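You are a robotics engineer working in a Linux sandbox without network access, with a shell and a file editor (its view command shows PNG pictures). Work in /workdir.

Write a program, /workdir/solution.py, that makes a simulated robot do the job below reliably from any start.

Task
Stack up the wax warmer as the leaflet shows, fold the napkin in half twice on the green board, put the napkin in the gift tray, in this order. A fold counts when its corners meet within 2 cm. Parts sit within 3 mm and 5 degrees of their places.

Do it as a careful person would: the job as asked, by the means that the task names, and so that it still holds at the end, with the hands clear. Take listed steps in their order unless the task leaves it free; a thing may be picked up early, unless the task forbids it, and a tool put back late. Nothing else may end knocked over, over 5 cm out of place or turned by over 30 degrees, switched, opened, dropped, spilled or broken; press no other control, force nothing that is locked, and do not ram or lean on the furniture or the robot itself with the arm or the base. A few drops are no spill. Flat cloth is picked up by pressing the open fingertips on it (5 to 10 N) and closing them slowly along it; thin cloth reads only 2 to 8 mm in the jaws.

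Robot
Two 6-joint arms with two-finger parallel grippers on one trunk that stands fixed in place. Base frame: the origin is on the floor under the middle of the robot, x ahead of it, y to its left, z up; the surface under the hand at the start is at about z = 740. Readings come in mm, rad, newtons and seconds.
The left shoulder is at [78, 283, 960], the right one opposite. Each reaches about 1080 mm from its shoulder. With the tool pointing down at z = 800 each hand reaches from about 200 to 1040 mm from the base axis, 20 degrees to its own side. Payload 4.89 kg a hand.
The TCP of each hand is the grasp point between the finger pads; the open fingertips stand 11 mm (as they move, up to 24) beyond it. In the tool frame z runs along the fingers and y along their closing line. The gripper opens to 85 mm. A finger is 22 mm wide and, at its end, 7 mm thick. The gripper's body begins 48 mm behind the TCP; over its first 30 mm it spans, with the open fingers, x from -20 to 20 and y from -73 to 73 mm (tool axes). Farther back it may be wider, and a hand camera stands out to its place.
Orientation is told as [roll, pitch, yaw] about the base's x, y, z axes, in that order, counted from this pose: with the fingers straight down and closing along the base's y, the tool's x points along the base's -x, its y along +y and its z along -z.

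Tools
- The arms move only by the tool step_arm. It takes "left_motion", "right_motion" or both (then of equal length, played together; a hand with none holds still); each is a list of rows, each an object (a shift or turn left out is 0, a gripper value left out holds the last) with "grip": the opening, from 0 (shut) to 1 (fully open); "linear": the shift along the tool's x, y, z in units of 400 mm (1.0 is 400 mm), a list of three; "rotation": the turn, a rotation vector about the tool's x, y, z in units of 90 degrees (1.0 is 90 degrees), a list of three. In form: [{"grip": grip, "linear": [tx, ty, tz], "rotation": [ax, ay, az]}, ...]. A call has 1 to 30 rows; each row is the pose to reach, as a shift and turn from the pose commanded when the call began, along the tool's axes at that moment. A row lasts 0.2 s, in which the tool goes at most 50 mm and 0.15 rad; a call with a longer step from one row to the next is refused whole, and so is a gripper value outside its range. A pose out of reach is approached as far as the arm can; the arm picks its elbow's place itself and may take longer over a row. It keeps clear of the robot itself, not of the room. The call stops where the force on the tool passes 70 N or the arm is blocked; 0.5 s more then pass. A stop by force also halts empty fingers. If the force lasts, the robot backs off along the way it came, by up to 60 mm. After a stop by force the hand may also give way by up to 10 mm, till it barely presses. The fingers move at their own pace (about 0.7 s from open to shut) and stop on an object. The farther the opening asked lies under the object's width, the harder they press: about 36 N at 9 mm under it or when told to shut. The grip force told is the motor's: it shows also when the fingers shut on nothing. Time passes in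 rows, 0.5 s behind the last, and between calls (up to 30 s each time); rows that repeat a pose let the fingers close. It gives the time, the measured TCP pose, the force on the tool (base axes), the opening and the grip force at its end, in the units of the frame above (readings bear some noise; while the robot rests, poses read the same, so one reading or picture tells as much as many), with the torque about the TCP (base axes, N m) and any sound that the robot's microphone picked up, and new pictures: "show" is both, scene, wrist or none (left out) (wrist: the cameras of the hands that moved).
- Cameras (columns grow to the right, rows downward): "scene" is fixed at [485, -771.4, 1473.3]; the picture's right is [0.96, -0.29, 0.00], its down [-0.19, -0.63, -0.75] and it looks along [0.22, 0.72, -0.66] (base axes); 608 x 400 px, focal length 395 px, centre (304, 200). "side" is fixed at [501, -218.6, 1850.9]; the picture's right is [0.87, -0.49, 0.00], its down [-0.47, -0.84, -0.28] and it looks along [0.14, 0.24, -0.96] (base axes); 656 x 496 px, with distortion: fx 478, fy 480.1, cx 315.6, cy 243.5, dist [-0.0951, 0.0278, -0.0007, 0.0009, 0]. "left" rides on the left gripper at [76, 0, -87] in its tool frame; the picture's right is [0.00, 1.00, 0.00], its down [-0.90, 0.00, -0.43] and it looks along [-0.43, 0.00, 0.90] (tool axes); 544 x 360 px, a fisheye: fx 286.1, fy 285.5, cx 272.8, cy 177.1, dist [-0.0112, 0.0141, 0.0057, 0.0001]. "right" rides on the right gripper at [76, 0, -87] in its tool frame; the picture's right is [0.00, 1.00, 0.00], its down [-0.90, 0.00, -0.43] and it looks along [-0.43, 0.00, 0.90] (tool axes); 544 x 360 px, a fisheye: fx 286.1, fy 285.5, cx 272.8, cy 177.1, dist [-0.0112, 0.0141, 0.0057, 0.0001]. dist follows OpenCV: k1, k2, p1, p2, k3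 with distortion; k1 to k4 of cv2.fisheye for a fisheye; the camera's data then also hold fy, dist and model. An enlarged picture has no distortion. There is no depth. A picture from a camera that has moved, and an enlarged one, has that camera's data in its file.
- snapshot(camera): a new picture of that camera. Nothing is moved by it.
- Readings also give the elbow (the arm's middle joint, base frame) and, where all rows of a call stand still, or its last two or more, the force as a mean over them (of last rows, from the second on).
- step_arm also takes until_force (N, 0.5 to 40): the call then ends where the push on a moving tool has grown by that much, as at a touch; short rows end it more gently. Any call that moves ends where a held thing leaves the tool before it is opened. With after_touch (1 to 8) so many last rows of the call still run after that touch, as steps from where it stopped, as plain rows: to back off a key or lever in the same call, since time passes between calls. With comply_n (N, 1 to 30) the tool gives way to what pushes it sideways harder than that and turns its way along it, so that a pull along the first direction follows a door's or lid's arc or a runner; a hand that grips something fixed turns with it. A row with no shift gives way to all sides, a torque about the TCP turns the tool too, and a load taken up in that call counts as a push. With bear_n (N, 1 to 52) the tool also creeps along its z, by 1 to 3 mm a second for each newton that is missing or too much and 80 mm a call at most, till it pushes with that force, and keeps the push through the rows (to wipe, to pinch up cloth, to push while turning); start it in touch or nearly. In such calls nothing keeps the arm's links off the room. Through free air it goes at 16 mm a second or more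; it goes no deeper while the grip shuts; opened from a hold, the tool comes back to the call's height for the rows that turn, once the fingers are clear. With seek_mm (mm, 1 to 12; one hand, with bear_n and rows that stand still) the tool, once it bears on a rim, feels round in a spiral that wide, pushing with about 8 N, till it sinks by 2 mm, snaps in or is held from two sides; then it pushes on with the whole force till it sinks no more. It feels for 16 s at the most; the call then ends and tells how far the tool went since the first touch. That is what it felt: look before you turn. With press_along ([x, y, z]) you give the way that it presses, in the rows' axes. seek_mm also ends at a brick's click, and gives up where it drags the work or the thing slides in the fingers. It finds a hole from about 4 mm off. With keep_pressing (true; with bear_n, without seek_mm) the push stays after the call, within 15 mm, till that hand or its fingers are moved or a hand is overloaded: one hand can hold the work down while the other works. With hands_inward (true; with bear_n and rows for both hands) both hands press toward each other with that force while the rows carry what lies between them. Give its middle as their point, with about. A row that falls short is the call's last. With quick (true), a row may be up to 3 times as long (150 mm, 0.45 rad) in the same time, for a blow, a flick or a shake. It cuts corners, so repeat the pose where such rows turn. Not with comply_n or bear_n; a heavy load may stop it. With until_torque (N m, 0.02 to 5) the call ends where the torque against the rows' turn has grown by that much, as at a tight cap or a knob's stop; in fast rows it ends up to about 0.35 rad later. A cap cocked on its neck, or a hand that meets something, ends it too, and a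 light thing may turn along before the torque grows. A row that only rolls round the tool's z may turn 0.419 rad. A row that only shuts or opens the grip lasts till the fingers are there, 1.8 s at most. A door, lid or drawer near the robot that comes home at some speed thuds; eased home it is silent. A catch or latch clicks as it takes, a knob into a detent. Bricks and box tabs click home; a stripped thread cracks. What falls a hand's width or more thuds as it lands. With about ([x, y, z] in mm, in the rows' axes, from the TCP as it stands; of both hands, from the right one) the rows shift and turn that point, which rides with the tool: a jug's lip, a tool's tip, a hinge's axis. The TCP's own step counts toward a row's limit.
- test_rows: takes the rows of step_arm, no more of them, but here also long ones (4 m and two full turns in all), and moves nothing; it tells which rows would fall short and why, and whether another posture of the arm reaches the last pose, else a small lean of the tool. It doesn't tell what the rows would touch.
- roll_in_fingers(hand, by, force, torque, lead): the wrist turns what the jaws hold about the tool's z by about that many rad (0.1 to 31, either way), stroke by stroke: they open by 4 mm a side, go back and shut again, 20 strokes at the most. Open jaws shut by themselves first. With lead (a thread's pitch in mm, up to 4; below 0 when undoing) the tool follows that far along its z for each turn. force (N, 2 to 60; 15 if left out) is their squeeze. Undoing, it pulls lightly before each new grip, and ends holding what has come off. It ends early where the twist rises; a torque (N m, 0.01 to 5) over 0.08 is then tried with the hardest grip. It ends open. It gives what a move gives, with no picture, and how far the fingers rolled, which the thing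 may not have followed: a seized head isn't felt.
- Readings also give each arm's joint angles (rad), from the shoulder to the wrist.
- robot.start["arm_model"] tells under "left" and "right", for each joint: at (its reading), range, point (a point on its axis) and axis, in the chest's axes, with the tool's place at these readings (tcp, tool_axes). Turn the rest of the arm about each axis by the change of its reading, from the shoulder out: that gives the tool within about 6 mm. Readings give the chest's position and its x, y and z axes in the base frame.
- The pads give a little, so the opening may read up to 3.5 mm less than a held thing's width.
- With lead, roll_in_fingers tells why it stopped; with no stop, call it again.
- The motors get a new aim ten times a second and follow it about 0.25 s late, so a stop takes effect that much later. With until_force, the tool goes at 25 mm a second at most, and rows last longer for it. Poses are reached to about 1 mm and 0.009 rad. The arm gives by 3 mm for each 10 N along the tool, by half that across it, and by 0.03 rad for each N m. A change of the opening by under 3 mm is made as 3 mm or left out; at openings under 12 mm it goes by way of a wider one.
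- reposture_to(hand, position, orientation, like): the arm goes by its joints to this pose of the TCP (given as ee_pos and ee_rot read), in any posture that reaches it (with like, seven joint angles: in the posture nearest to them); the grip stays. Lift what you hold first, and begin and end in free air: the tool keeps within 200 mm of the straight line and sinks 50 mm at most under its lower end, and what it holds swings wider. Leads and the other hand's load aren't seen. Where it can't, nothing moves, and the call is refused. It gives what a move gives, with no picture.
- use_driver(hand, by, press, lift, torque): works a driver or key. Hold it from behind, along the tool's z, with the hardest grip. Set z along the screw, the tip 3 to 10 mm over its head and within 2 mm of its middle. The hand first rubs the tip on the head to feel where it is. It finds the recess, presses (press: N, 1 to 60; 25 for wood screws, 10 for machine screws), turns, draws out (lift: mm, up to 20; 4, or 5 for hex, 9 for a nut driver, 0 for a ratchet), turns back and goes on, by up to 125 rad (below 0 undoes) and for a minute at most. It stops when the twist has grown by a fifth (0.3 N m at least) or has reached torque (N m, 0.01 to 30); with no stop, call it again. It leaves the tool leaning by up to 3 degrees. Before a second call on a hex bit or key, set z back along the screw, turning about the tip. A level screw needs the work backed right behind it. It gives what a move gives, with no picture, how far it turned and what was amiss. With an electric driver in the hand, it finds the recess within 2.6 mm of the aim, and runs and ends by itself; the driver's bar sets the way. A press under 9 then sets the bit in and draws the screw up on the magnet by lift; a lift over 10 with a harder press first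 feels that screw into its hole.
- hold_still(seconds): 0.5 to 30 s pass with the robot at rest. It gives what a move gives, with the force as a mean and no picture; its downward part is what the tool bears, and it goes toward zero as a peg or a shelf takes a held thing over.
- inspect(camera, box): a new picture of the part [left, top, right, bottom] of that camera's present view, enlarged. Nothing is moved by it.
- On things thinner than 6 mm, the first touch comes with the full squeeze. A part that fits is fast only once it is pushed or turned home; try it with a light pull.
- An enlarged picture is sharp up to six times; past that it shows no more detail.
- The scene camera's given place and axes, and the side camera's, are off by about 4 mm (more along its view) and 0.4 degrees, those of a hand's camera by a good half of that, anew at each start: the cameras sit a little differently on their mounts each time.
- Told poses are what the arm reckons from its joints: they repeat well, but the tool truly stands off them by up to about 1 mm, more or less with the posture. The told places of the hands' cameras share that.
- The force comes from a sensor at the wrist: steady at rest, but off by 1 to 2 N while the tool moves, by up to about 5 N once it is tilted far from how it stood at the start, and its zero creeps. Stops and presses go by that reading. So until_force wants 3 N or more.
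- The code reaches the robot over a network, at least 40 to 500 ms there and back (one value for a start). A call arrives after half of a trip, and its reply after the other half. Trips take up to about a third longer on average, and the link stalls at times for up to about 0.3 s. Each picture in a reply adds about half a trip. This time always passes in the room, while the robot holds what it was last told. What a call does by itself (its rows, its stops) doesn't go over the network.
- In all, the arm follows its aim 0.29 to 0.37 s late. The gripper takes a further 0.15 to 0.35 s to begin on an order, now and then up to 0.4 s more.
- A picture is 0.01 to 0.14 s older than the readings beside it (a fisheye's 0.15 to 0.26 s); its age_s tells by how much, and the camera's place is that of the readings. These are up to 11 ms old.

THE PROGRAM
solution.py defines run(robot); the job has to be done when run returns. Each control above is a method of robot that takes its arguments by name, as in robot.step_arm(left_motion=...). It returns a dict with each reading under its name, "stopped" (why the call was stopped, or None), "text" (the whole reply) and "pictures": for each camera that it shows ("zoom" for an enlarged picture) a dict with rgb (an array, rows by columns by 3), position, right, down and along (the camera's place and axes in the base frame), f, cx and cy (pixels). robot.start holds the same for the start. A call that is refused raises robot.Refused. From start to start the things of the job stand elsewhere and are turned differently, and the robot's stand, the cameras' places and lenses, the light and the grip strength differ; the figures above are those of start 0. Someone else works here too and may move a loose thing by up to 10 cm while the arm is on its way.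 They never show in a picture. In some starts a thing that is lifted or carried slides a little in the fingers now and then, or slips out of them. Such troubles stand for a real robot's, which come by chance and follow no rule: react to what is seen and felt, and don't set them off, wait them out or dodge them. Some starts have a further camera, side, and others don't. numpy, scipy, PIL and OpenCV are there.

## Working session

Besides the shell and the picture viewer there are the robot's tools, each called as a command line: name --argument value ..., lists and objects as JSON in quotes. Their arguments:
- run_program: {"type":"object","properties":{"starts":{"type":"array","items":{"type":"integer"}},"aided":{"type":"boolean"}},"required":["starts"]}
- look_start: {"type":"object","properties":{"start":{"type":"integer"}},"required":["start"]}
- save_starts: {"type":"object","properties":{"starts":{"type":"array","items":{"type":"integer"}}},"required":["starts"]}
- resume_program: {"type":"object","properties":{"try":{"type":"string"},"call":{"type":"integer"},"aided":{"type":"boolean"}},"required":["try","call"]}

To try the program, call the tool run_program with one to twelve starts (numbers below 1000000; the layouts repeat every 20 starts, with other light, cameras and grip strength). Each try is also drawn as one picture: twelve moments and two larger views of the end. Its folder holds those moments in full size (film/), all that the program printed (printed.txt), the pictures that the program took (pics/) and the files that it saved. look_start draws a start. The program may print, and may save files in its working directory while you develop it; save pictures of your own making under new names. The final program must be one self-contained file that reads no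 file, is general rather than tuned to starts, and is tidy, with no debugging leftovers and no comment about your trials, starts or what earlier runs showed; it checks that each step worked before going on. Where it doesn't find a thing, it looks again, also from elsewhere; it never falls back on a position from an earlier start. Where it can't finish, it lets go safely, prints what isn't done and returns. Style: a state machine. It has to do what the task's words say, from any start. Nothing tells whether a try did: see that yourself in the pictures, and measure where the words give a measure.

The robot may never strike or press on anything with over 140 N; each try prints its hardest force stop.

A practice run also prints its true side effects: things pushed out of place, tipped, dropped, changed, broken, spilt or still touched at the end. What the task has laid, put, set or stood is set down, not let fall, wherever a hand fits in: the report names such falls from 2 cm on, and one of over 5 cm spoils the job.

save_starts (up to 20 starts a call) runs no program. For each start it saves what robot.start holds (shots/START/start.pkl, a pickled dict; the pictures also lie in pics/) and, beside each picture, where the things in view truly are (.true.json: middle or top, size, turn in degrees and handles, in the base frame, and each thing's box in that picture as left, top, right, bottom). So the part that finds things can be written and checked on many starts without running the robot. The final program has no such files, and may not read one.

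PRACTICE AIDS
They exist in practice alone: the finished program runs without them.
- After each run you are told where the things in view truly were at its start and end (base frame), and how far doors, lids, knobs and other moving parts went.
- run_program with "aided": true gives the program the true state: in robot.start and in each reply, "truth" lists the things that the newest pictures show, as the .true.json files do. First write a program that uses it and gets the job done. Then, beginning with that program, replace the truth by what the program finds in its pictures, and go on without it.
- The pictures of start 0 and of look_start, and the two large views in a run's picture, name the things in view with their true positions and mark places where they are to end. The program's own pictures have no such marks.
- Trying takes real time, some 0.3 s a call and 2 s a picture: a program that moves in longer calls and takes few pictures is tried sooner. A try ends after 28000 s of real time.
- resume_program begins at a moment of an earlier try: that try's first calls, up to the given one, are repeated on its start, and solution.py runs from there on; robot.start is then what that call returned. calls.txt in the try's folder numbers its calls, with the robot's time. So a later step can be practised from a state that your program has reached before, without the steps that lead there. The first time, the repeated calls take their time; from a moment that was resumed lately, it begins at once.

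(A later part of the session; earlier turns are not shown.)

```bash
cd /workdir; cat src/g_cloth.py; cat exp3.py; cat dev.py
```

```text
    # ------------------------------------------------------------ looking at the napkin

    def map_from_above(self, hand, centre, half, step=1., height=235):
        """Two looks, since in one the fingers hide the far side."""
        y = max(centre[1], -130) if hand == 'left' else centre[1]
        views = [self.look_from(hand, at((min(centre[0] + dx, 810), y), self.table + height) + self.detour / 3)
                 for dx in (-40, 55)]
        if hand == 'right' and self.tray is None:
            self.rig.cameras[hand].learn_table(views, plane(at(self.board + (225, -150, 0), self.table), 35, 150, 4))
        return FlatMap(views, centre, half, step)

    def find_board(self):
        self.rig.grip(['left'], WIDE)
        middle = at((690, -20) if self.board is None else self.board, self.table + 4)
        board = self.map_from_above('left', middle, 330, 2., 290).outline('board', 'napkin', least=200)
        if board is None:
            return self.find_board
        self.board = board.centre
        return self.find_tray if abs(board.size[0] - board.size[1]) < 20 else self.find_board

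    def see_tray(self):
        middle = self.board - LEFT * 320 if self.tray is None else self.tray.centre
        flat = self.map_from_above('right', at(middle, self.table + 20), 240, 2.)
        tray = flat.outline('tray', least=150)
        if tray is not None:
            self.tray = tray
        return tray

    def find_tray(self):
        self.rig.travel(self.parked('left'), self.safe_level)
        return self.see_napkin if self.see_tray() else self.find_tray

    def see_napkin(self):
        """How the napkin lies on the board says what is to be done next."""
        self.rig.travel(self.parked('right'), self.safe_level)
        middle = self.board if self.napkin is None else self.napkin
        self.flat = self.map_from_above('left', at(middle, self.board[2] + 2), 260)
        napkin = self.flat.outline('napkin')
        if napkin is None:
            self.napkin = None
            return self.see_napkin
        if apart(napkin.centre, middle) > 70:
            self.napkin = napkin.centre
            return self.see_napkin
        self.napkin, self.shape = napkin.centre, napkin
        if self.spread is None:
            self.spread = napkin.size
        halved = tuple(napkin.size < .7 * self.spread)
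        if halved == (False, False):
            return self.first_fold
        if halved == (True, False):
            return self.second_fold
        if halved == (True, True):
            self.done[1:] = STEPS[1:2]
            return self.to_tray
        raise GiveUp('the napkin lies crooked')

    # ------------------------------------------------------------ handling cloth

    def press(self, hands, force=7.):
        """Bear on the cloth with the open fingertips."""
        rig = self.rig
        idle = {hand: rig.push(hand) for hand in hands}
        sink = dict.fromkeys(hands, 7.)
        for _ in range(9):
            rig.follow({hand: [(rig.tcp(hand) - UP * sink[hand] * share, rig.axes(hand), None)
                               for share in (1 / 3, 2 / 3, 1, 1, 1)] for hand in hands})
            push = {hand: rig.push(hand) - idle[hand] for hand in hands}
            if all(abs(push[hand] - force) < 1.5 for hand in hands):
                return
            sink = {hand: 2.5 if push[hand] < 1.5 else (force - push[hand]) * .35 for hand in hands}

    def pinch(self, spots, opening, slide=np.zeros(3)):
        """Pinch up the cloth at each hand's (point, axes). While the jaws shut, the hands move by slide."""
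        rig = self.rig
        for height in (45, 6):
            rig.go({hand: (tips_at(point + UP * height, axes), axes, opening) for hand, (point, axes) in spots.items()},
                   dwell=2)
        self.press(spots)
        gaps = [*np.arange(opening - 4, 11, -4), 6, 0, 0, 0]
        rig.follow({hand: [(rig.tcp(hand) - rig.axes(hand)[:, 2] * (tip_length(gap) - tip_length(opening))
                            + slide * (1 - gap / opening), rig.axes(hand), gap) for gap in gaps] for hand in spots})
        rig.grip(spots, 0, rows=6)
        if self.pinched(spots):
            return True
        self.let_cloth_go(spots)
        return False

    def pinched(self, hands):
        return all(self.rig.gap(hand) > .7 for hand in hands)

    def draw(self, ways):
        """Follow the ways with pinched cloth, going on after a stop as long as the cloth is still held."""
        for _ in range(4):
            if self.rig.follow(ways) is None or not self.pinched(ways):
                break
            hand = next(iter(ways))
            reached = int(np.argmin([length(pose[0] - self.rig.tcp(hand)) for pose in ways[hand]]))
            ways = {hand: way[reached:] for hand, way in ways.items()}

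    def let_cloth_go(self, hands, opening=34.):
        rig = self.rig
        rise = {hand: UP * (2 + opening / 8 * abs(rig.axes(hand)[2, 1])) for hand in hands}
        rig.follow({hand: [(rig.tcp(hand) + rise[hand] * i, rig.axes(hand), opening * i / 4)
                           for i in (1, 2, 3, 4, 4, 4)] for hand in hands})
        rig.shift(hands, UP * 50, step=12)

    def laying_ways(self, starts, run, tilt, last_height):
        """Ways on which a hanging fold is drawn along and lowered, the fingers trailing by tilt."""
        hinge = turn(np.cross(UP, run), tilt)
        shares = np.linspace(0, 1, 25)
        heights = np.interp(shares, [0, .4, 1], [143, 103, last_height])
        return {hand: [(tips_at(point + run * share + UP * height, hinge @ axes), hinge @ axes, None)
                       for share, height in zip(shares, heights)] for hand, (point, axes) in starts.items()}

    def hang_and_lay(self, spots, choices):
        """Lift the pinched line until both halves hang, then lay them along the first ways in reach."""
        rig = self.rig
        ways = next((ways for ways in choices
                     if all(in_reach(hand, *pose[:2]) for hand in ways for pose in ways[hand])), choices[-1])
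        for height, step in ((40, 6), (146, 12)):
            rig.go({hand: (tips_at(point + UP * height, axes), axes, None) for hand, (point, axes) in spots.items()},
                   step=step)
        rig.go({hand: way[0] for hand, way in ways.items()}, step=12, dwell=4)
        self.draw({hand: way[1:] for hand, way in ways.items()})
        self.let_cloth_go(spots)

    # ------------------------------------------------------------ folding

    def first_fold(self):
        """Take the middles of the left and right edges; the fold comes to lie on the far side."""
        napkin, level = self.shape, self.board[2] + 1
        middles = {hand: at(napkin.corner(1, SIDE[hand]) + napkin.corner(-1, SIDE[hand]), 2 * level) / 2
                   for hand in HANDS}
        across = unit(middles['left'] - middles['right'])
        spots = {hand: (middle + across * SIDE[hand] * (napkin.edge(middle, across * SIDE[hand]) - 17),
                        down(heading(across))) for hand, middle in middles.items()}
        self.rig.travel({hand: (tips_at(point + UP * 130, axes), axes, None) for hand, (point, axes) in spots.items()},
                        self.safe_level)
        if self.pinch(spots, 40):
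            half = apart(spots['left'][0], spots['right'][0]) / 2
            middle = at((np.clip(480, self.board[0] - 180, self.board[0] - 100), self.board[1] - 15), level)
            starts = {hand: (middle + LEFT * SIDE[hand] * half, down(90)) for hand in HANDS}
            self.hang_and_lay(spots, [self.laying_ways(starts, AHEAD * 150, tilt, 7) for tilt in range(30, -1, -5)])
            self.napkin = middle + AHEAD * 85
        return self.see_napkin

    def second_fold(self):
        """Take both ends of the strip's middle line; the fold comes to lie on the tray's side."""
        rig, strip, level = self.rig, self.shape, self.board[2] + 3
        spots = {}
        for hand, end, inset, lean in (('right', 1, 12, -4), ('left', -1, 19, 24)):
            outward = strip.ahead * end
            inside = self.flat.onto_stripe(strip.centre + outward * (strip.size[0] / 2 - 20), strip.left)
            point = inside + outward * (strip.edge(inside, outward, (-20, 20)) - inset)
            spots[hand] = (at(point, level), down(strip.yaw, lean))
        above = {hand: (tips_at(point + UP * 110, axes), axes, None) for hand, (point, axes) in spots.items()}
        rig.travel({**above, 'left': (above['left'][0] + LEFT * 200 + UP * 60, *above['left'][1:])}, self.safe_level)
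        rig.go(above)
        if self.pinch(spots, 42):
            half = apart(spots['left'][0], spots['right'][0]) / 2
            fold_y = max(self.board[1] - 125, -225)
            choices = []
            for x in np.linspace(np.clip(self.tray.centre[0], self.board[0] - 85, self.board[0] + 85),
                                 self.board[0] - 85, 12):
                starts = {'right': (at((x + half, fold_y + 190), level - 2), down(0, -4)),
                          'left': (at((x - half, fold_y + 190), level - 2), down(0, 24))}
                choices.append(self.laying_ways(starts, LEFT * -190, 30, 10))
            self.hang_and_lay(spots, choices)
            self.napkin = (rig.tcp('left') + rig.tcp('right')) / 2 + LEFT * 80
            rig.go({'right': (rig.tcp('right') + (0, -150, 100), down(), None),
                    'left': (rig.tcp('left') + UP * 100, down(), None)})
        return self.see_napkin

    # ------------------------------------------------------------ into the tray

    def to_tray(self):
        """Pinch the middle of the second fold and draw the napkin flat over the tray's rim."""
        rig, napkin, level = self.rig, self.shape, self.board[2] + 1
        rig.travel(self.parked('left'), self.safe_level)
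        if not self.see_tray():
            return self.to_tray
        opening, axes = 42, down(napkin.yaw)
        grip = at(napkin.centre - napkin.left * (napkin.edge(napkin.centre, -napkin.left, (-10, 0, 10)) - 22), level)
        spots = {'right': (grip - napkin.left * opening / 2, axes)}
        rig.travel({'right': (tips_at(spots['right'][0] + UP * 110, axes), axes, None)}, self.safe_level)
        if not self.pinch(spots, opening, napkin.left * opening / 2):
            return self.see_napkin
        goal = at(self.tray.centre - self.tray.left * 52, level)
        distance = apart(grip, goal)
        way = []
        for share in np.linspace(0, 1, int(distance / 9) + 1)[1:]:
            height = np.interp(share * distance, [0, 40, distance - 60, distance], [0, 50, 50, 14])
            axes = down(napkin.yaw + (self.tray.yaw - napkin.yaw) * share)
            way.append((tips_at(grip + (goal - grip) * (min(1, 2 * share), share, 0) + UP * height, axes), axes, None))
        self.draw({'right': way})
        self.let_cloth_go(['right'])
        return self.check_tray

    def check_tray(self):
        self.rig.grip(['right'], WIDE)
        flat = self.map_from_above('right', at(self.tray.centre, self.table + 10), 260)
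        napkin, tray = flat.outline('napkin'), flat.outline('tray', least=150)
        if napkin is None or tray is None:
            return self.check_tray
        if tray.overhang(napkin) > 0:
            raise GiveUp('the napkin is not wholly in the tray')
        self.done.append(STEPS[2])
        return None

    # ------------------------------------------------------------ the end

    def withdraw(self):
        """Set down whatever is still held, and take the hands clear."""
        rig = self.rig
        if self.held is not None:
            self.put_back()
        hands = [hand for hand in HANDS if .7 < rig.gap(hand) < 10]
        if hands:
            rig.shift(hands, UP * (self.table + 45 - min(rig.tcp(hand)[2] for hand in hands)), step=5, until_force=4)
            self.let_cloth_go(hands)
        for hand in HANDS:
            rig.shift([hand], UP * max(0, self.safe_level - rig.tcp(hand)[2]), step=25)
        rig.move({**self.parked('left'), **self.parked('right')})


def run(robot):
    job = Job(robot)
    try:
        job.run()
    except (GiveUp, robot.Refused) as trouble:
        print('Stopped: %s.' % trouble)
    try:
        job.withdraw()
    except robot.Refused as trouble:
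        print('The hands could not be taken clear: %s' % trouble)
    for step in STEPS:
        print('%s: %s' % ('Done' if step in job.done else 'NOT DONE', step))
V_=startno()//20%len(VARIANTS)
P=dict(par=1,tilt=30,run=190,last=10,op=42,ci=12,ei=19,roll=1,sop=30,th=50,depth=22,t1=30,rlow=2,rrun=22,rin=11,dy=(4.5,4.5),b=(4.5,.5))
P.update(VARIANTS[V_]); log('VAR',V_,VARIANTS[V_])
def peek(s,tag):
    s.rig.call('snapshot',camera='scene'); t=G['truth']['napkin']; rel(tag)
def first_fold(self):
    napkin, level, par = self.shape, self.board[2] + 1, P['par']
    middles = {hand: at(napkin.corner(1, SIDE[hand]) + napkin.corner(-1, SIDE[hand]), 2 * level) / 2 for hand in HANDS}
    across = unit(middles['left'] - middles['right'])
    for h,b in zip(HANDS,P['b']): middles[h]=middles[h]+napkin.ahead*b
    spots = {hand: (middle + across * SIDE[hand] * (napkin.edge(middle, across * SIDE[hand]) - 17), down(heading(across))) for hand, middle in middles.items()}
    self.rig.travel({hand: (tips_at(point + UP * 130, axes), axes, None) for hand, (point, axes) in spots.items()}, self.safe_level)
    if self.pinch(spots, 40):
        half = apart(spots['left'][0], spots['right'][0]) / 2
        x=np.clip(480, self.board[0] - 180, self.board[0] - 100) if par>0 else np.clip(510, self.board[0] - 150, self.board[0] - 70)+150
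        middle = at((x, self.board[1] - 15), level)
        starts = {hand: (middle + LEFT * SIDE[hand] * half, down(90)) for hand in HANDS}
        self.hang_and_lay(spots, [self.laying_ways(starts, AHEAD * 150*par, tilt, 7) for tilt in range(P['t1'], -1, -5)])
        self.napkin = middle + AHEAD * 85*par
    return self.see_napkin
def second_fold(self):
    rig, strip, level = self.rig, self.shape, self.board[2] + 3
    spots = {}
    fi,ni=(P['ci'],P['ei']) if P['par']>0 else (P['ei'],P['ci'])
    for hand, end, inset, lean in (('right', 1, fi, -4), ('left', -1, ni, 24)):
        outward = strip.ahead * end
        inside = self.flat.onto_stripe(strip.centre + outward * (strip.size[0] / 2 - 20), strip.left)
        point = inside + outward * (strip.edge(inside, outward, (-20, 20)) - inset)
        spots[hand] = (at(point+strip.left*P['dy'][end<0], level), down(strip.yaw, lean))
    above = {hand: (tips_at(point + UP * 110, axes), axes, None) for hand, (point, axes) in spots.items()}
    rig.travel({**above, 'left': (above['left'][0] + LEFT * 200 + UP * 60, *above['left'][1:])}, self.safe_level)
    rig.go(above)
    if self.pinch(spots, P['op']):
        half = apart(spots['left'][0], spots['right'][0]) / 2
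        fold_y = self.tray.centre[1]+250
        choices = []
        for x in np.linspace(np.clip(self.tray.centre[0], self.board[0] - 85, self.board[0] + 85), self.board[0] - 85, 12):
            starts = {'right': (at((x + half, fold_y + P['run']), level - 2), down(0, -4)), 'left': (at((x - half, fold_y + P['run']), level - 2), down(0, 24))}
            choices.append(self.laying_ways(starts, LEFT * -P['run'],P['tilt'],P['last']))
        self.hang_and_lay(spots, choices)
        self.napkin = (rig.tcp('left') + rig.tcp('right')) / 2 + LEFT * 80
        rig.go({'right': (rig.tcp('right') + (0, -150, 100), down(), None), 'left': (rig.tcp('left') + UP * 100, down(), None)})
    return self.see_napkin
def even_corner(s):
    rig,n=s.rig,s.shape; peek(s,'lay'); out=n.ahead*P['par']
    Job.to_tray=to_tray
    if not P['roll']: return s.to_tray
    v=at(n.centre+out*n.edge(n.centre,out,np.array((-40,-30))*P['par'])-n.left*n.edge(n.centre,-n.left,np.array((30,40))*P['par']),s.table+4)
    rig.travel(s.parked('left'),s.safe_level); axes=down(n.yaw); point=v-out*P['rin']+n.left*22
    rig.travel({'right':(tips_at(point+UP*90,axes),axes,0)},s.safe_level); rig.grip(['right'],0)
    rig.go({'right':(tips_at(point+UP*35,axes),axes,0)})
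    rig.follow({'right':[(tips_at(point-n.left*P['rrun']*k+UP*(35+(P['rlow']-35)*k),axes),axes,None) for k in np.r_[np.linspace(0,1,12),1,1]]})
    rig.shift(['right'],UP*45,step=8); peek(s,'roll'); rig.grip(['right'],WIDE)
    return s.see_napkin
def to_tray(s):
    rig,n=s.rig,s.shape; th,opening=P['th'],P['sop']
    rig.travel(s.parked('left'),s.safe_level)
    if not s.see_tray(): return s.to_tray
    axes=turn(n.ahead,th)@down(n.yaw)
    e=at(n.centre-n.left*n.edge(n.centre,-n.left,(-10,0,10)),s.board[2])
    def pose(d,h): return {'right':(tips_at(e+n.left*(d+opening/2*math.cos(math.radians(th)))+UP*h,axes,opening),axes,opening)}
    rig.travel(pose(-16,90),s.safe_level); rig.go(pose(-16,8),dwell=2); f0=rig.push('right')
    rig.shift(['right'],-UP*14,step=3,until_force=3); rig.settle(); h=rig.tcp('right')[2]-pose(0,0)['right'][0][2]; log('   touch',h,rig.push('right')-f0)
    h+=.6
    rig.go(pose(-16,h),dwell=1); rig.go(pose(P['depth'],h),step=5,dwell=2)
    rig.follow({'right':[(rig.tcp('right'),axes,g) for g in [*np.arange(opening-4,11,-4),6,0,0,0]]})
    rig.grip(['right'],0,rows=5); log('GAP',rig.gap('right')); peek(s,'xgrip'); rig.look('right')
    if not s.pinched(['right']):
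        rig.grip(['right'],24); rig.shift(['right'],-rig.axes('right')[:,2]*40,step=8); return s.see_napkin
    grip=rig.tcp('right')+axes[:,2]*tip_length(0); goal=at(s.tray.centre-s.tray.left*62,s.table+5+20)
    distance=apart(grip,goal); way=[]
    for share in np.linspace(0,1,int(distance/9)+1)[1:]:
        z=np.interp(share*distance,[0,40,distance-60,distance],[grip[2],s.table+56,s.table+56,goal[2]])
        yaw=n.yaw+(s.tray.yaw-n.yaw)*share; a=turn(UP,yaw)@turn(AHEAD,th+(35-th)*share)@down()
        way.append((at(grip+(goal-grip)*(min(1,2*share),share,0),z)-a[:,2]*tip_length(0),a,None))
    s.draw({'right':way}); log('GAP',rig.gap('right'))
    rig.grip(['right'],22); rig.shift(['right'],-rig.axes('right')[:,2]*50,step=8)
    return s.check_tray
for f in (first_fold,second_fold): setattr(Job,f.__name__,f)
Job.to_tray=even_corner
Job.MOST_VISITS=6
# dev harness: logging and recording around the program
import os,re,pickle,time,traceback
_lf=open('log.txt','w')
def _f(x):
    if isinstance(x,np.ndarray): return '('+','.join('%.1f'%v for v in x.ravel())+')'
    if isinstance(x,(float,np.floating)): return '%.2f'%x
    return str(x)
def log(*a): print(*map(_f,a),file=_lf,flush=True)
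def startno():
    m=re.search(r'start(\d+)',os.getcwd()); return int(m.group(1)) if m else -1
TN={FOOT:'warmer foot',CUP:'tealight cup',TEALIGHT:'tealight',SLEEVE:'warmer sleeve',COLLAR:'copper collar',DISH:'melting dish',TART:'wax tart',DOME:'pierced dome'}
G=dict(truth={},state='',D=[],calls=0,job=None,order=None)
_call=Rig.call
def _c(s,tool,**k):
    r=_call(s,tool,**k); G['calls']+=1
    for t in r.get('truth',[]):
        if 'top' in t or 'top' not in G['truth'].get(t['name'],{}): G['truth'][t['name']]=t
    if r.get('stopped') and 'as much as' not in r['stopped']: log('   STOP',r['stopped'][:150])
    return r
Rig.call=_c
_follow=Rig.follow
def _fo(s,ways,**k):
    r=_follow(s,ways,**k)
    if r and 'short of its' in r: log('   SHORT',*[x for h in ways for x in (h,s.tcp(h),ways[h][-1][0])])
    return r
Rig.follow=_fo
_view=Rig.view
def _v(s,hand,pic):
    P=dict(pic); P['rgb']=cv2.imencode('.png',P['rgb'])[1]; c=s.cameras[hand]
    G['D'].append(dict(tag=G['state'],pic=P,pose=(s.tcp(hand),s.axes(hand)),gap=s.gap(hand),cam=(c.mount,c.table_colour),truth=dict(G['truth']),hand=hand))
    return _view(s,hand,pic)
Rig.view=_v
_fit=fit_part
def fit_part(view,part,guess,span=6.,rise=0.,**k):
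    p,q=_fit(view,part,guess,span,rise,**k); t=G['truth'].get(TN[part])
    log('   fit',part.name,span,rise,p,'d',p-guess,'q',q,*(('err',p-t['centre']+UP*part.height/2,t['tilt']) if t else ())); return p,q
_ps=part_scores
def part_scores(views,part,grid,step):
    s=_ps(views,part,grid,step); G['sc'].setdefault(part,[]).append((s.copy(),grid)); return s
_fp=find_parts
def find_parts(views,wanted,*a,**k):
    G['sc']={}; r=_fp(views,wanted,*a,**k); out=[]
    for p in wanted:
        s,grid=map(np.array,zip(*G['sc'][p])); far=np.linalg.norm((grid-r[p])[...,:2],axis=-1)>14 if p in r else 1
        out+=[p.name,r[p].astype(int).tolist() if p in r else None,'%.2f/%.2f'%((s*~far).max() if p in r else 0,(s*far).max())]
    log('   found',*out); return r
_sm=solve_mount
def solve_mount(v,f):
    r=_sm(v,f); log('   mount',r[0][:3],np.degrees(r[0][3:]),r[1],r[2]); return r
_ol=FlatMap.outline
def _o(s,*k,**kw):
    r=_ol(s,*k,**kw); log('   outline',*k,*((r.centre,r.size,r.yaw) if r else ('none',))); return r
FlatMap.outline=_o
def rel(tag):
    t=G['truth'].get('napkin')
    if not t: return
    C=np.array(t['own_corners'],float)
    if G['order'] is None:
        fi=sorted(np.argsort(C[:,0])[2:],key=lambda i:-C[i,1]); ni=sorted(np.argsort(C[:,0])[:2],key=lambda i:-C[i,1]); G['order']=[fi[0],ni[0],fi[1],ni[1]]
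    C=C[G['order']][:,:2]; D=np.linalg.norm(C[:,None]-C[None],axis=2); I=lambda v:str(tuple(int(round(x)) for x in v)).replace(' ','')
    if D.max()<100: log('REL',tag,*[I(c-C[0]) for c in C[1:]],'max',int(round(D.max())))
    elif D[0,1]<100: log('F1',I(C[1]-C[0]),I(C[3]-C[2]))
_pinch=Job.pinch
def _p(s,spots,*a,**k):
    r=_pinch(s,spots,*a,**k)
    if not r: log('GAP fail')
    else: log('GAP',*[s.rig.gap(h) for h in spots])
    return r
Job.pinch=_p
def _wrap(name):
    f=getattr(Job,name)
    def g(s):
        G['job']=s; part=STACK[len(s.stack)].name if len(s.stack)<len(STACK) else ''
        G['state']=(name+' '+part).strip(); log(G['state'],'#%d'%s.attempt,'t%.0f'%s.rig.readings['clock'],'c%d'%G['calls'])
        if name in SAVE_AT: pickle.dump(dict(job={k:v for k,v in s.__dict__.items() if k in('board','napkin','spread','table','foot','done')},tray=s.tray and s.tray.points,cams={h:c.__dict__ for h,c in s.rig.cameras.items()},order=G['order']),open('state%d.pkl'%G['calls'],'wb'))
        if name=='lower': log('   held',s.held,'at',s.held_place()-s.over_stack())
        r=f(s)
        if name=='lower' : log('   LAND',part,s.seated,s.landings,G.get('high'))
        if name=='check' and len(s.stack)>1: p=list(s.stack)[-1]; log('   ON',p.name,s.stack[p],*([np.subtract(G['truth'][TN[p]]['centre'],G['truth'][TN[FOOT]]['centre']),G['truth'][TN[p]]['tilt']] if G['truth'] else []))
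        if name in('see_napkin','check_tray'): rel(name[:3])
        return r
    g.__name__=name; setattr(Job,name,g)
_hold=Job.holding
def _h(s):
    if s.held is not None: G['high']=round(s.held_place()[2]-s.table-s.part.seat,1)
    r=_hold(s)
    if not r: log('   NOT HOLDING',s.rig.gap('left'),s.rig.tcp('left'),'home',s.home,'foot',s.foot,'t',s.rig.readings['clock'],{k:G['truth'].get(TN[s.part],{}).get(k) for k in('centre','tilt')})
    return r
Job.holding=_h
SAVE_AT=('see_napkin',)
for _n in 'find_foot calibrate survey find_fallen set_aside aim grasp carry align lower check find_board find_tray see_napkin first_fold second_fold even_corner to_tray check_tray'.split():
    if hasattr(Job,_n): _wrap(_n)
_run=run
def run(robot):
    try: _run(robot)
    except Exception: log('Error',traceback.format_exc()); raise
    finally:
        log('END',G['job'].done,G['job'].rig.readings['clock'],'cpu',time.process_time()); pickle.dump(G['D'],open('data.pkl','wb'))
def cloth_only():
    def survey(s):
        s.stack=dict.fromkeys(STACK,np.zeros(3)); s.done.append(STEPS[0]); return s.find_board
    Job.survey=survey
def stack_only():
    def find_board(s): return None
    Job.find_board=find_board

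def resume(path,first='see_napkin'):
    S=pickle.load(open(path,'rb')); _init=Job.__init__
    def init(s,robot):
        _init(s,robot); s.__dict__.update(S['job']); s.stack=dict.fromkeys(STACK,np.zeros(3))
        s.tray=Outline(S['tray']); G['order']=S['order']; G['calls']=1000
        for h,c in S['cams'].items(): s.rig.cameras[h].__dict__.update(c)
    Job.__init__=init
    def find_foot(s): return getattr(s,first)
    Job.find_foot=find_foot
```

```bash
cd /workdir; cat src/c_parts.py src/f_job.py; cat cl.sh st.sh lg.sh
```

```text
# ---------------------------------------------------------------- finding the warmer's parts

ROUND = np.linspace(0, 2 * np.pi, 120, endpoint=False)
SPOKES = np.c_[np.cos(ROUND), np.sin(ROUND), 0 * ROUND]
TANGENTS = np.cross(UP, SPOKES)


def part_scores(views, part, grid, step):
    """For each place of a grid, how well the views show the part's rim and colour standing there."""
    radius, height = part.rims[0]
    reach = int(radius / step) + 4
    x, y = np.mgrid[-reach:reach + 1, -reach:reach + 1] * step
    r, angle = np.hypot(x, y), np.arctan2(y, x)
    rim = np.exp(-.5 * ((r - radius) / 1.6) ** 2)
    arcs = [rim * np.maximum(np.cos(angle - middle) - .8, 0) for middle in ROUND[::15]]
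    face = (r >= part.face[0]) & (r <= part.face[1])

    def mean(image, weights, factor=1.):
        return cv2.filter2D(image.astype(np.float32), -1, (weights * factor / weights.sum()).astype(np.float32))

    total, count = 0., .4
    for view in views:
        colours, shows = view.colours(grid + UP * height)
        smooth = cv2.GaussianBlur(colours, (0, 0), .8)
        dy, dx = (cv2.Sobel(smooth, -1, i, 1 - i, scale=1 / (8 * step)) for i in (1, 0))
        power = (dx * dx + dy * dy).sum(-1) + .01 ** 2
        straight, oblique = (dx * dx - dy * dy).sum(-1) / power, (2 * dx * dy).sum(-1) / power
        pieces = [mean(straight, arc, np.cos(2 * angle)) + mean(oblique, arc, np.sin(2 * angle)) for arc in arcs]
        outline = np.sort(pieces, axis=0)[:4].mean(0)
        colour = np.abs(mean(likeness(colours, part.colour), face)) ** .7
        slant = np.linalg.norm((grid - view.eye)[..., :2], axis=-1) / (view.eye[2] - TABLE)
        weight = (mean(shows, rim) > .9) / (1 + slant ** 4)
        total = total + weight * np.maximum(outline, 0) * colour
        count = count + weight
    return total / count


def find_parts(views, wanted, known, centre, half, lifts=(0,), least=.15):
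    """Places of the wanted parts in a square or so much above it, none of them inside a known part."""
    step = 2.
    grids = np.array([plane(centre + UP * lift, half, half, step) for lift in lifts])
    found = {}
    for part in (p for p in PLAINEST_FIRST if p in wanted):
        scores = np.array([part_scores(views, part, grid, step) for grid in grids])
        for other, place in {**known, **found}.items():
            beside = np.linalg.norm((grids - place)[..., :2], axis=-1)
            scores[(beside < other.radius + part.radius - 8) & (grids[..., 2] < place[2] + other.height / 3)] = 0
        best = np.unravel_index(scores.argmax(), scores.shape)
        if scores[best] > least:
            found[part] = grids[best]
    return found


def fit_part(view, part, guess, span=6., rise=0., near_half=False):
    """The place near a guess where a part's edges lie best on the picture's, and how well (0 to 1).

    With rise, the height is free by that much, too. near_half is for a part with others on it.
    """
    facing = SPOKES @ (view.eye - guess)
    edges = [(ring, facing > (-10 if near_half else -np.inf)) for ring in part.rims]
    edges += [(ring, facing > ring[0]) for ring in part.skirts]
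    points = np.vstack([SPOKES[seen] * radius + UP * height for (radius, height), seen in edges])
    tangents = np.vstack([TANGENTS[seen] for _, seen in edges])
    scale = view.focal[0] / length(guess + UP * part.height - view.eye)
    fine = np.linspace(-1, 1, 5) if rise else np.zeros(1)
    stages = ((span, .75, np.arange(-rise, rise + 1e-6, 1.5), round(max(1.2, scale * .6), 1)),
              (1., .25, fine * 1.2, 1.2), (.21, .07, fine * .3, 1.2))
    place = guess
    for reach, step, lifts, blur in stages:
        offsets = np.arange(-reach, reach + 1e-6, step)
        places = place + np.array(list(itertools.product(offsets, offsets, lifts)))
        strength, shows = view.edges(places[:, None] + points, tangents, blur)
        best = strength.sum(1).argmax()
        place = places[best]
    return place, float(strength[best].sum() / max(shows[best].sum(), len(points) / 3))


def solve_mount(views, foot):
    """The camera's true seat on the hand and the foot's place, from views of the foot from all round."""
    seen = [(fit_part(v, FOOT, foot, 9, 9)[0] - v.eye) @ v.axes for v in views]

    def misses(x):
        for view in views:
            view.remount(x[:6])
        off = [(v.eye + v.axes @ d - at(x[6:], foot[2])) / (.1, .1, .4) for v, d in zip(views, seen)]
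        return np.r_[np.ravel(off), x[:3] / 2, x[3:6] / .004]

    result = least_squares(misses, np.r_[np.zeros(6), foot[:2]])
    return result.x[:6], at(result.x[6:], foot[2]), float(np.abs(result.fun[:-6]).max())


# ---------------------------------------------------------------- the job

class Job:
    """The state machine: each state does one step, checks it and gives the next state.

    The left hand stacks and does the exact looking; both fold; the right one takes the napkin to the tray.
    """
    MOST_VISITS = 16
    DETOURS = ((0, 0), (45, 60), (-45, -60), (45, -60), (-45, 60))          # of a repeated look
    NUDGES = ((0, 0), (0, 0), (0, 0), (1.5, 0), (-1.5, 0))                  # after landing on a rim

    def __init__(self, robot):
        self.rig = Rig(robot)
        self.visits = Counter()
        self.attempt = 0
        self.done = []                # steps of the task that are finished
        self.table = TABLE
        self.foot = None
        self.stack = {FOOT: np.zeros(3)}   # stacked parts, each with its place from the foot's
        self.loose = {}               # places of the others
        self.hover_axes = None
        self.held = None              # place of the held part in the tool's axes
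        self.landings = 0
        self.seated = self.has_slid = False
        self.home = None              # where the held part was taken from
        self.slipped_at = None
        self.board = self.napkin = self.shape = self.flat = self.tray = self.spread = None

    def run(self):
        state = self.find_foot
        while state:
            key = (state.__name__, len(self.stack), len(self.done))
            self.attempt = self.visits[key]
            if self.attempt == self.MOST_VISITS:
                raise GiveUp('no success in the step "%s"' % state.__name__.replace('_', ' '))
            self.visits[key] += 1
            state = state()

    @property
    def part(self):
        """The part whose turn it is."""
        return STACK[len(self.stack)]

    @property
    def perched(self):
        """Whether that part stands on something other than the table."""
        return self.loose[self.part][2] > self.table + 7

    @property
    def safe_level(self):
        """A height of the TCP at which an empty hand passes over the whole warmer."""
        return self.table + 195

    @property
    def detour(self):
        return at(self.DETOURS[self.attempt % len(self.DETOURS)], 0)

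    def parked(self, hand):
        return {hand: (np.array([480, 440 * SIDE[hand], self.table + 270]), down(), WIDE)}

    def look_from(self, hand, point, lean=0.):
        """A picture from high over the table; it does no harm if the hand stops a little short."""
        if self.rig.tcp(hand)[2] < self.safe_level - 5:
            self.rig.shift([hand], UP * (self.safe_level - self.rig.tcp(hand)[2]), step=30)
        self.rig.move({hand: (point, leaned_to_reach(hand, point, down(0, lean)), None)})
        return self.rig.look(hand)

    # ------------------------------------------------------------ finding the parts

    def views_of_parts(self):
        spots = ((600, 520, -10), (600, 360, -10), (600, 200, -10), (810, 200, 0), (810, 360, 0), (810, 520, 0))
        return [self.look_from('left', at((x, y), self.table + 250) + self.detour, lean) for x, y, lean in spots]

    def find_foot(self):
        self.rig.travel({**self.parked('left'), **self.parked('right')}, self.safe_level)
        views, middle = self.views_of_parts(), at((730, 370), self.table)
        self.rig.cameras['left'].learn_table(views, plane(middle, 180, 180, 6))
        self.foot = find_parts(views, [FOOT], {}, middle, 340).get(FOOT)
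        return self.find_foot if self.foot is None else self.calibrate

    def over_foot(self, height, yaw=0., gap=WIDE):
        tcp = self.foot + UP * height
        return {'left': (tcp, leaned_to_reach('left', tcp, down(yaw)), gap)}

    def calibrate(self):
        """Feel the table's height in the foot's recess, and learn how the camera sits on the hand."""
        rig = self.rig
        rig.travel(self.over_foot(125), self.safe_level)
        self.foot, quality = fit_part(rig.look('left'), FOOT, self.foot, 12)
        if quality < .5:
            return self.find_foot
        rig.go(self.over_foot(75, gap=0), step=15, dwell=3)
        floor = rig.feel('left', 65)
        views = []
        rig.go(self.over_foot(120, gap=None))
        rig.grip(['left'], WIDE)
        for height, yaw in ((120, 0), (120, -80), (120, 80), (200, 0)):
            rig.go(self.over_foot(height, yaw))
            views.append(rig.zoom('left', self.foot + UP * 10, 66))
        if floor is None or fit_part(views[0], FOOT, self.foot, 9, 9)[1] < .5:
            return self.find_foot
        self.table = floor - CUP.seat
        mount, self.foot, misfit = solve_mount(views, at(self.foot, self.table))
        if misfit > 10:
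            return self.calibrate
        rig.cameras['left'].mount = mount
        return self.survey

    def find_stack(self, views):
        top = list(self.stack)[-1]
        place = find_parts(views, [top], {}, self.foot + UP * top.seat, 140).get(top)
        if place is not None:
            self.foot = at(place, self.table)

    def survey(self):
        views, wanted = self.views_of_parts(), STACK[len(self.stack):]
        self.find_stack(views)
        self.loose = find_parts(views, wanted, {FOOT: self.foot}, at((730, 340), self.table), 370)
        if self.slipped_at is not None:
            return self.find_fallen
        enough = len(self.loose) == len(wanted) or (self.attempt and self.part in self.loose)
        return self.aim if enough else self.survey

    def find_fallen(self):
        """A part that slipped out may have come to rest on something else."""
        part, spot = self.part, at(self.slipped_at, self.table)
        views = [self.look_from('left', spot + offset + self.detour / 2 + UP * 215)
                 for offset in ((-30, 0, 0), (60, 0, 0), (20, 70, 0), (20, -70, 0))]
        lifts = np.arange(0, self.slipped_at[2] - self.table + 1, 5)
        beside = {other: place for other, place in self.loose.items() if other is not part}
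        place = find_parts(views, [part], {FOOT: self.foot, **beside}, spot, 130, lifts, .1).get(part)
        if place is None and part not in self.loose:
            return self.find_fallen
        self.loose[part] = self.loose[part] if place is None else place
        return self.aim

    # ------------------------------------------------------------ stacking

    def obstacles(self, with_stack=True):
        """All that stands around the part whose turn it is."""
        places = {part: place for part, place in self.loose.items() if part is not self.part}
        if with_stack:
            places.update({part: self.foot + offset for part, offset in self.stack.items()})
        return [(place, part.radius, place[2] + part.height) for part, place in places.items()]

    def grasp_pose(self):
        """The grasp with the most room round the hand, as upright and as straight as will do."""
        part, place = self.part, self.loose[self.part]
        opening, obstacles = part.width + 22, self.obstacles(apart(place, self.foot) > 10)
        choices = []
        for yaw, lean in itertools.product(range(-90, 91, 10), range(0, 36, 5)):
            axes = down(yaw, lean)
            tcp = tips_at(place + UP * part.hold, axes, part.width)
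            ends = ((tcp, axes), (at(tcp, self.safe_level), axes), (at(self.foot, self.safe_level), down(0, lean)))
            if all(in_reach('left', *end) for end in ends):
                room = min(clearance(tcp + hand_points(opening) @ axes.T, obstacles), 12)
                choices.append((room - .04 * abs(yaw) - .3 * lean, tcp, axes, opening, lean))
        if not choices:
            raise GiveUp('the %s is out of reach' % part.name)
        _, tcp, axes, opening, lean = max(choices, key=lambda choice: choice[0])
        self.hover_axes = down(0, lean)
        return tcp, axes, opening

    def aim(self):
        """Look at the part from close above."""
        rig, part, place = self.rig, self.part, self.loose[self.part]
        tcp, axes, _ = self.grasp_pose()
        rig.travel({'left': (at(tcp, place[2] + part.rims[0][1] + 85), axes, WIDE)}, self.safe_level)
        view = rig.zoom('left', place + UP * part.height / 2, part.radius + 30)
        seen, quality = fit_part(view, part, place, 12, 0 if place[2] == self.table else 4.5)
        if quality < (.3 if self.perched else .45):
            return self.survey
        self.loose[part] = seen
        return self.aim if apart(seen, place) > 9 else self.grasp

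    def grasp(self):
        """Come down gently, see that the part is still between the fingers, and take it."""
        rig, part, place, perched = self.rig, self.part, self.loose[self.part], self.perched
        tcp, axes, opening = self.grasp_pose()
        above = {'left': (at(tcp, rig.tcp('left')[2]), axes, opening)}
        if np.trace(axes.T @ rig.axes('left')) < 2.9:
            rig.travel(above, self.safe_level)
        rig.go(above, dwell=2)
        if rig.move({'left': (tcp, axes, None)}, step=10, until_force=5):
            if not perched or rig.tcp('left')[2] > tcp[2] + part.rims[0][1] - part.hold:
                return self.survey
            rig.shift(['left'], UP * 3)
        seen, quality = fit_part(rig.look('left'), part, place, 5)
        if not perched and (quality < .4 or apart(seen, place) > 4):
            return self.survey
        rig.grip(['left'], part.width - 12)
        if not self.holding():
            rig.grip(['left'], opening)
            return self.survey
        self.held = rig.axes('left').T @ (place - rig.tcp('left')) * (1, 0, 1)
        self.landings, self.slipped_at = 0, None
        if perched:
            return self.set_aside
        self.home = place
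        return self.carry

    def holding(self):
        return abs(self.rig.gap('left') - self.part.width) < 4

    def lost_part(self):
        self.slipped_at, self.held = self.held_place(), None
        self.rig.grip(['left'], self.part.width + 12)
        return self.survey

    def hold_at(self, underside, axes):
        return {'left': (underside - axes @ self.held, axes, None)}

    def held_place(self):
        return self.rig.tcp('left') + self.rig.axes('left') @ self.held

    def over_stack(self):
        """Where the held part's underside is when it hovers over the part that is to bear it."""
        bearer = [part for part in self.stack if part.radius > self.part.radius - 4][-1]
        top = max(part.seat + part.height for part in self.stack)
        return at(self.foot + self.stack[bearer] / 2, self.table + top + 8)

    def carrying_way(self, end, end_axes):
        """Poses that bring the held part to a place: low, and round other things rather than over them."""
        start, axes, obstacles = self.held_place(), self.rig.axes('left'), self.obstacles()
        twist = Rotation.from_matrix(end_axes @ axes.T).as_rotvec()
        shares = np.linspace(0, 1, 61)

        def turned(share):
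            return Rotation.from_rotvec(share * twist).as_matrix() @ axes

        hand, rim = hand_points(self.part.width) - self.held, SPOKES[::8] * self.part.radius
        load = np.array([np.vstack([hand @ turned(share).T, rim]) for share in shares])

        def way_by(corner):
            legs = np.cumsum([0, apart(start, corner) + 1e-6, apart(corner, end) + 1e-6])
            way = resample([at(point, self.table + 15) for point in (start, corner, end)], legs, len(shares))
            lift = lift_needed(way[:, None] + load, obstacles)
            return legs[2] * (1 + 4 * np.mean(lift > 0)), way + UP * maximum_filter1d(lift, 3)[:, None]

        known = np.array([start, end, *(place for place, _, _ in obstacles)])
        corners = [(start + end) / 2, *itertools.product(*np.linspace(known.min(0), known.max(0), 9).T[:2])]
        way = min(map(way_by, corners), key=lambda choice: choice[0])[1]
        way[:, 2] = np.maximum(way[:, 2], (start[2] + 15) * (np.linalg.norm((way - start)[:, :2], axis=1) < 40))
        way = np.c_[np.vstack([start, way, end]), np.r_[0, shares, 1]]
        steps = np.diff(way, axis=0)
        rows = np.cumsum([0, *np.maximum(np.linalg.norm(steps[:, :3], axis=1) / 16, steps[:, 3] * length(twist) / .1)])
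        return [(point[:3] - turned(point[3]) @ self.held, turned(point[3]), None)
                for point in resample(way, rows, math.ceil(rows[-1]) + 1)[1:]]

    def carry(self):
        trouble = self.rig.follow({'left': self.carrying_way(self.over_stack(), self.hover_axes)})
        if not self.holding():
            return self.lost_part()
        return self.carry if trouble else self.align

    def put_back(self):
        """Stand the held part where it was taken from. Tells whether it stayed in the fingers till then."""
        rig = self.rig
        rig.follow({'left': self.carrying_way(self.home + UP * 25, rig.axes('left'))})
        if not self.holding():
            return False
        rig.shift(['left'], UP * (self.table - 12 - self.held_place()[2]), step=5, until_force=4)
        self.loose[self.part], self.held = at(self.held_place(), self.table), None
        rig.grip(['left'], self.part.width + 16)
        return True

    def set_aside(self):
        """A part that may sit askew in the fingers is stood on the table and taken anew."""
        return self.aim if self.put_back() else self.lost_part()

    def align(self):
        """See the held part and the foot in one picture, and bring the one over the other."""
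        rig, part = self.rig, self.part
        view = rig.zoom('left', self.held_place() + UP * (part.rims[0][1] / 2 - 20), 72)
        if not self.holding():
            return self.lost_part()
        foot, quality = fit_part(view, FOOT, self.foot, 9, near_half=True)
        if quality < .55:
            self.find_stack([self.look_from('left', self.foot + offset + UP * 260)
                             for offset in (AHEAD * -60, LEFT * 70, LEFT * -70, AHEAD * 70)])
            return self.carry
        self.foot = foot
        free, free_quality = fit_part(view, part, self.held_place(), 7.5, 7.5)
        kept = self.held_place() + view.tool[:, 1] * ((free - self.held_place()) @ view.tool[:, 1])
        self.has_slid = free_quality > fit_part(view, part, kept, 0)[1] + .1
        self.held = view.tool.T @ ((free if self.has_slid else kept) - view.tcp)
        rig.go(self.hold_at(self.over_stack() + at(self.NUDGES[self.landings], 0), self.hover_axes), dwell=2)
        return self.lower

    def lower(self):
        """Set the part down; the height at which it touches tells whether it is home."""
        rig, part, hover = self.rig, self.part, self.held_place()
        seat = self.table + part.seat
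        rig.move(self.hold_at(at(hover, seat - 10), self.hover_axes), step=5, until_force=4)
        rig.settle()
        if not self.holding():
            return self.lost_part()
        high = self.held_place()[2] - seat
        self.seated = abs(high) < 2.8
        self.landings += 1
        wedged = part is DOME and self.landings >= 3 and 0 < high < 9.5 and not self.has_slid
        if high >= 2.8 and not wedged:                # the dome binds in the fingers and drops home once let go
            rig.move(self.hold_at(hover, self.hover_axes), step=10)
            return self.align if self.landings < len(self.NUDGES) else self.set_aside
        rig.grip(['left'], part.width + 12)
        self.held = None
        rig.shift(['left'], UP * (part.height + 15), step=15)
        return self.check

    def see_on_stack(self, part, rise):
        """A part's place from the foot's, or None if it does not show on the stack."""
        seat = self.foot + UP * part.seat
        self.rig.go(self.over_foot(part.seat + part.rims[0][1] + 85), step=25)
        view = self.rig.zoom('left', seat - UP * part.seat / 4, 72)
        foot, foot_quality = fit_part(view, FOOT, self.foot, 9, near_half=True)
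        place, quality = fit_part(view, part, foot + UP * part.seat, 6, rise)
        if min(foot_quality, quality + .1) < .55:
            return None
        self.foot = foot
        return place - foot

    def check(self):
        part = self.part
        offset = self.see_on_stack(part, 0 if self.seated else 7.5)
        if offset is None:
            return self.survey
        if length(offset[:2]) > 2.2 + .3 * self.attempt or offset[2] > part.seat + 2.8:
            self.loose[part] = self.foot + offset
            return self.grasp
        self.stack[part] = offset
        del self.loose[part]
        if len(self.stack) < len(STACK):
            return self.aim if self.part in self.loose else self.survey
        self.done.append(STEPS[0])
        return self.find_board

#!/bin/bash
for d in $(ls -d /workdir/runs/* | sort -V | tail -$1); do echo -n "${d##*_start} "; grep -E "VAR|F1|GAP|REL (lay|roll|push|che|x)|STOP|SHORT|Error" $d/log.txt | sed 's/REL //; s/VAR [0-9]//; s/   STOP.*/STOP/; s/   SHORT.*/SHORT/; s/0 / /g;s/\.00*$//' >/dev/null; grep -E "VAR|F1|GAP|REL (lay|roll|push|che|x)|STOP|SHORT|Error" $d/log.txt | sed -E 's/REL //; s/VAR [0-9]//; s/   STOP.*/STOP/; s/   SHORT.*/SHORT/; s/(\.[0-9])0/\1/g; s/\) \(/)(/g; s/ max /=/; s/GAP /g/' | tr '\n' '|' | tr -d "'"; echo; done
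#!/bin/bash
# stacking summary of the last n runs
for d in $(ls -d /workdir/runs/* | sort -V | tail -$1); do echo "== ${d##*/} $(grep -E 'LAND' $d/log.txt | awk '{printf "%s:%s ", substr($2,1,3), $NF}') surveys $(grep -c '^survey' $d/log.txt) $(grep END $d/log.txt | sed 's/.*]//')"; grep -E "NOT HOLD|STOP|SHORT|Error|^set_aside|^find_fallen" $d/log.txt | cut -c1-190 | head -${2:-6}; done
#!/bin/bash
for d in $(ls -d /workdir/runs/* | sort -V | tail -$1); do echo "== $d"; grep -E "${2:-.}" $d/log.txt | cut -c1-170; done
```

```bash
cd /workdir; cat exp2.py; ls runs | tail -30; ls runs/040_start987* ; cat mont.py
```

```text
def peek(s,tag):
    s.rig.call('snapshot',camera='scene'); t=G['truth']['napkin']; rel(tag); 
def shove(s,d):
    rig,n=s.rig,s.shape; axes=down(n.yaw); p=at(n.centre,s.board[2]+2)
    rig.travel({'right':(tips_at(p+UP*100,axes),axes,70)},s.safe_level)
    rig.go({'right':(tips_at(p+UP*8,axes,70),axes,70)},dwell=2); s.press(['right'],8)
    rig.go({'right':(rig.tcp('right')+d-UP*2,down(0),None)},step=8,dwell=2); rig.shift(['right'],UP*60,step=12)
def epinch(s,inner=22,opening=42,roll=0,share=1.,F=7,xo=0,along=False,bear=False):
    rig,n,level=s.rig,s.shape,s.board[2]+2
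    axes=turn(n.ahead,roll)@down(n.yaw+90*along)
    c=n.centre+n.ahead*xo
    grip=at(c-n.left*(n.edge(c,-n.left,(-10,0,10))-inner),level)
    spots={'right':(grip-n.left*opening/2*(not along),axes)}
    rig.travel({'right':(tips_at(spots['right'][0]+UP*110,axes),axes,None)},s.safe_level)
    for height in (45,8):
        rig.go({hand:(tips_at(point+UP*height,axes),axes,opening) for hand,(point,axes) in spots.items()},dwell=2)
    t0=np.array(rig.readings['right_wrist_torque']); f0=np.array(rig.readings['right_wrist_force'])
    s.press(spots,F); log('   TQ',np.array(rig.readings['right_wrist_torque'])*100-t0*100,np.array(rig.readings['right_wrist_force'])-f0,'tipz',rig.tcp('right')[2]-tip_length(opening)-s.table)
    gaps=[*np.arange(opening-4,11,-4),6,0,0,0]; slide=n.left*opening/2*share*(not along)
    rig.follow({hand:[(rig.tcp(hand)-rig.axes(hand)[:,2]*(tip_length(gap)-tip_length(opening))+slide*(1-gap/opening),rig.axes(hand),gap) for gap in gaps] for hand in spots},**(dict(bear_n=F) if bear else {}))
    rig.grip(spots,0,rows=6)
    log('GAP',inner,opening,roll,share,F,along,'->',rig.gap('right'),'f',rig.push('right'))
    return s.pinched(spots)
def trial(s):
    if not TR: return None
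    s.rig.travel(s.parked('left'),s.safe_level); rig=s.rig
    if s.shape.centre[1]<s.board[1]+20:
        shove(s,at((s.board[0]-20-s.shape.centre[0],s.board[1]+70-s.shape.centre[1]),0)); return s.see_napkin
    ok=epinch(s,**TR.pop(0))
    if ok:
        p=rig.tcp('right'); a=rig.axes('right'); peek(s,'pinch')
        rig.go({'right':(p+(0,-40,48),a,None)},step=9); rig.go({'right':(p+(0,-70,48),a,None)},step=9); log('   gap up',rig.gap('right'))
        rig.look('right'); peek(s,'up')
        rig.go({'right':(p+(0,-120,12),a,None)},step=9)
    s.let_cloth_go(['right']); s.napkin=s.napkin-LEFT*100*ok
    return s.see_napkin
def sideviews(s,tag):
    rig,n=s.rig,s.shape; rig.travel(s.parked('left'),s.safe_level)
    e=at(n.centre-n.left*73,s.table+8); out=[]
    for p,yaw,r in ((e-n.ahead*75,0,50),(e,90,90)):
        a=turn(UP,yaw+n.yaw)@down(0,48); d=turn(UP,yaw+n.yaw)@AHEAD
        rig.travel({'right':(p-d*55+UP*60,a,WIDE)},s.safe_level)
        if 'right' not in rig.wide: rig.look('right')
        v=rig.zoom('right',p+d*20*(yaw==0),r); cv2.imwrite('/workdir/view/sv_%s_%d.png'%(tag,yaw),v.picture['rgb'][...,::-1])
    rig.travel(s.parked('right'),s.safe_level)
def dab(s,hand,point,slide,yaw,top=35,low=3):
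    rig=s.rig; axes=down(yaw)
    rig.travel({hand:(tips_at(point+UP*top,axes),axes,0)},s.table+90)
    rig.follow({hand:[(tips_at(point+slide*k+UP*(top+(low-top)*k),axes),axes,None) for k in np.r_[np.linspace(0,1,12),1,1]]})
    rig.shift([hand],UP*45,step=8)
def vroll(s,inset=11,low=2,run=22,y0=22):
    n=s.shape; v=at(n.centre+n.ahead*n.edge(n.centre,n.ahead,(-40,-30))-n.left*n.edge(n.centre,-n.left,(30,40)),s.table+4)
    s.rig.travel(s.parked('left'),s.safe_level)
    s.rig.travel({'right':(v+UP*150,down(),0)},s.safe_level); s.rig.grip(['right'],0)
    dab(s,'right',v-n.ahead*inset+n.left*y0,-n.left*run,n.yaw,low=low); peek(s,'roll')
def scoop(s,th=50,opening=30,depth=22,xo=0,comp=0):
    rig,n=s.rig,s.shape; axes=turn(n.ahead,th)@down(n.yaw); c=n.centre+n.ahead*xo
    e=at(c-n.left*n.edge(c,-n.left,(-10,0,10)),s.board[2])
    def pose(d,h): return {'right':(tips_at(e+n.left*(d+opening/2*math.cos(math.radians(th)))+UP*h,axes,opening),axes,opening)}
    rig.travel(pose(-16,90),s.safe_level); rig.go(pose(-16,8),dwell=2)
    t=rig.shift(['right'],-UP*14,step=3,until_force=3); rig.settle(); h=rig.tcp('right')[2]-pose(0,0)['right'][0][2]; log('   touch',h,rig.push('right'))
    h+=rig.push('right')*.25+.6
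    rig.go(pose(-16,h),dwell=1); rig.go(pose(depth,h),step=5,dwell=2); log('   in',rig.push('right'))
    if comp: 
        rig.follow({'right':[(rig.tcp('right')-axes[:,1]*(opening-g)/2*comp,axes,g) for g in [*np.arange(opening-4,11,-4),6,0,0,0]]})
    else: rig.follow({'right':[(rig.tcp('right'),axes,g) for g in [*np.arange(opening-4,11,-4),6,0,0,0]]})
    rig.grip(['right'],0,rows=5); log('GAP',th,opening,depth,comp,'->',rig.gap('right'),'f',rig.push('right'))
    return s.pinched(['right'])
def trial2(s):
    if not TR: return None
    s.rig.travel(s.parked('left'),s.safe_level); rig=s.rig
    if s.shape.centre[1]<s.board[1]+20:
        shove(s,at((s.board[0]-20-s.shape.centre[0],s.board[1]+70-s.shape.centre[1]),0)); return s.see_napkin
    T=TR.pop(0)
    if T.pop('roll',0): vroll(s); TR.insert(0,T); return s.see_napkin
    ok=scoop(s,**T)
    if ok:
        p=rig.tcp('right'); a=rig.axes('right'); peek(s,'pinch'); rig.look('right')
        rig.go({'right':(p+(0,-40,38),a,None)},step=9); rig.go({'right':(p+(0,-70,38),a,None)},step=9); log('   gap up',rig.gap('right'))
        rig.look('right'); peek(s,'up')
        a=turn(AHEAD,-15)@a
        rig.go({'right':(p+(0,-105,8),a,None)},step=9)
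    rig.grip(['right'],24); rig.shift(['right'],-rig.axes('right')[:,2]*40,step=8); s.napkin=s.napkin-LEFT*100*ok
    return s.see_napkin
031_start740
032_start801
032_start804
032_start822
032_start826
032_start843
032_start849
032_start867
032_start871
033_start804
034_start804
035_start804
036_start804
037_start804
038_start804
039_start880
039_start885
039_start902
039_start907
039_start924
039_start929
039_start943
039_start951
040_start960
040_start965
040_start971
040_start982
040_start984
040_start987
040_start989
calls.txt
data.pkl
film
film.png
log.txt
pics
printed.txt
solution.py
state102.pkl
state119.pkl
state54.pkl
state75.pkl
import sys,cv2,numpy as np,os
def mont(files,out,cols=3,w=540,labels=None):
    ims=[]
    for i,f in enumerate(files):
        im=cv2.imread(f) if isinstance(f,str) else f
        k=w/im.shape[1]; im=cv2.resize(im,None,fx=k,fy=k,interpolation=cv2.INTER_AREA if k<1 else cv2.INTER_CUBIC)
        lab=labels[i] if labels else (os.path.basename(f)[:-4] if isinstance(f,str) else str(i))
        cv2.putText(im,lab,(3,16),0,0.55,(0,255,255),1); ims.append(im[:,:w])
    rows=[]
    for i in range(0,len(ims),cols):
        r=ims[i:i+cols]; h=max(x.shape[0] for x in r)
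        c=np.zeros((h,w*cols,3),np.uint8)
        for j,x in enumerate(r): c[:x.shape[0],j*w:j*w+x.shape[1]]=x
        rows.append(c)
    cv2.imwrite(out,np.vstack(rows))
if __name__=='__main__':
    mont(sys.argv[4:],sys.argv[1],int(sys.argv[2]),int(sys.argv[3]))
```

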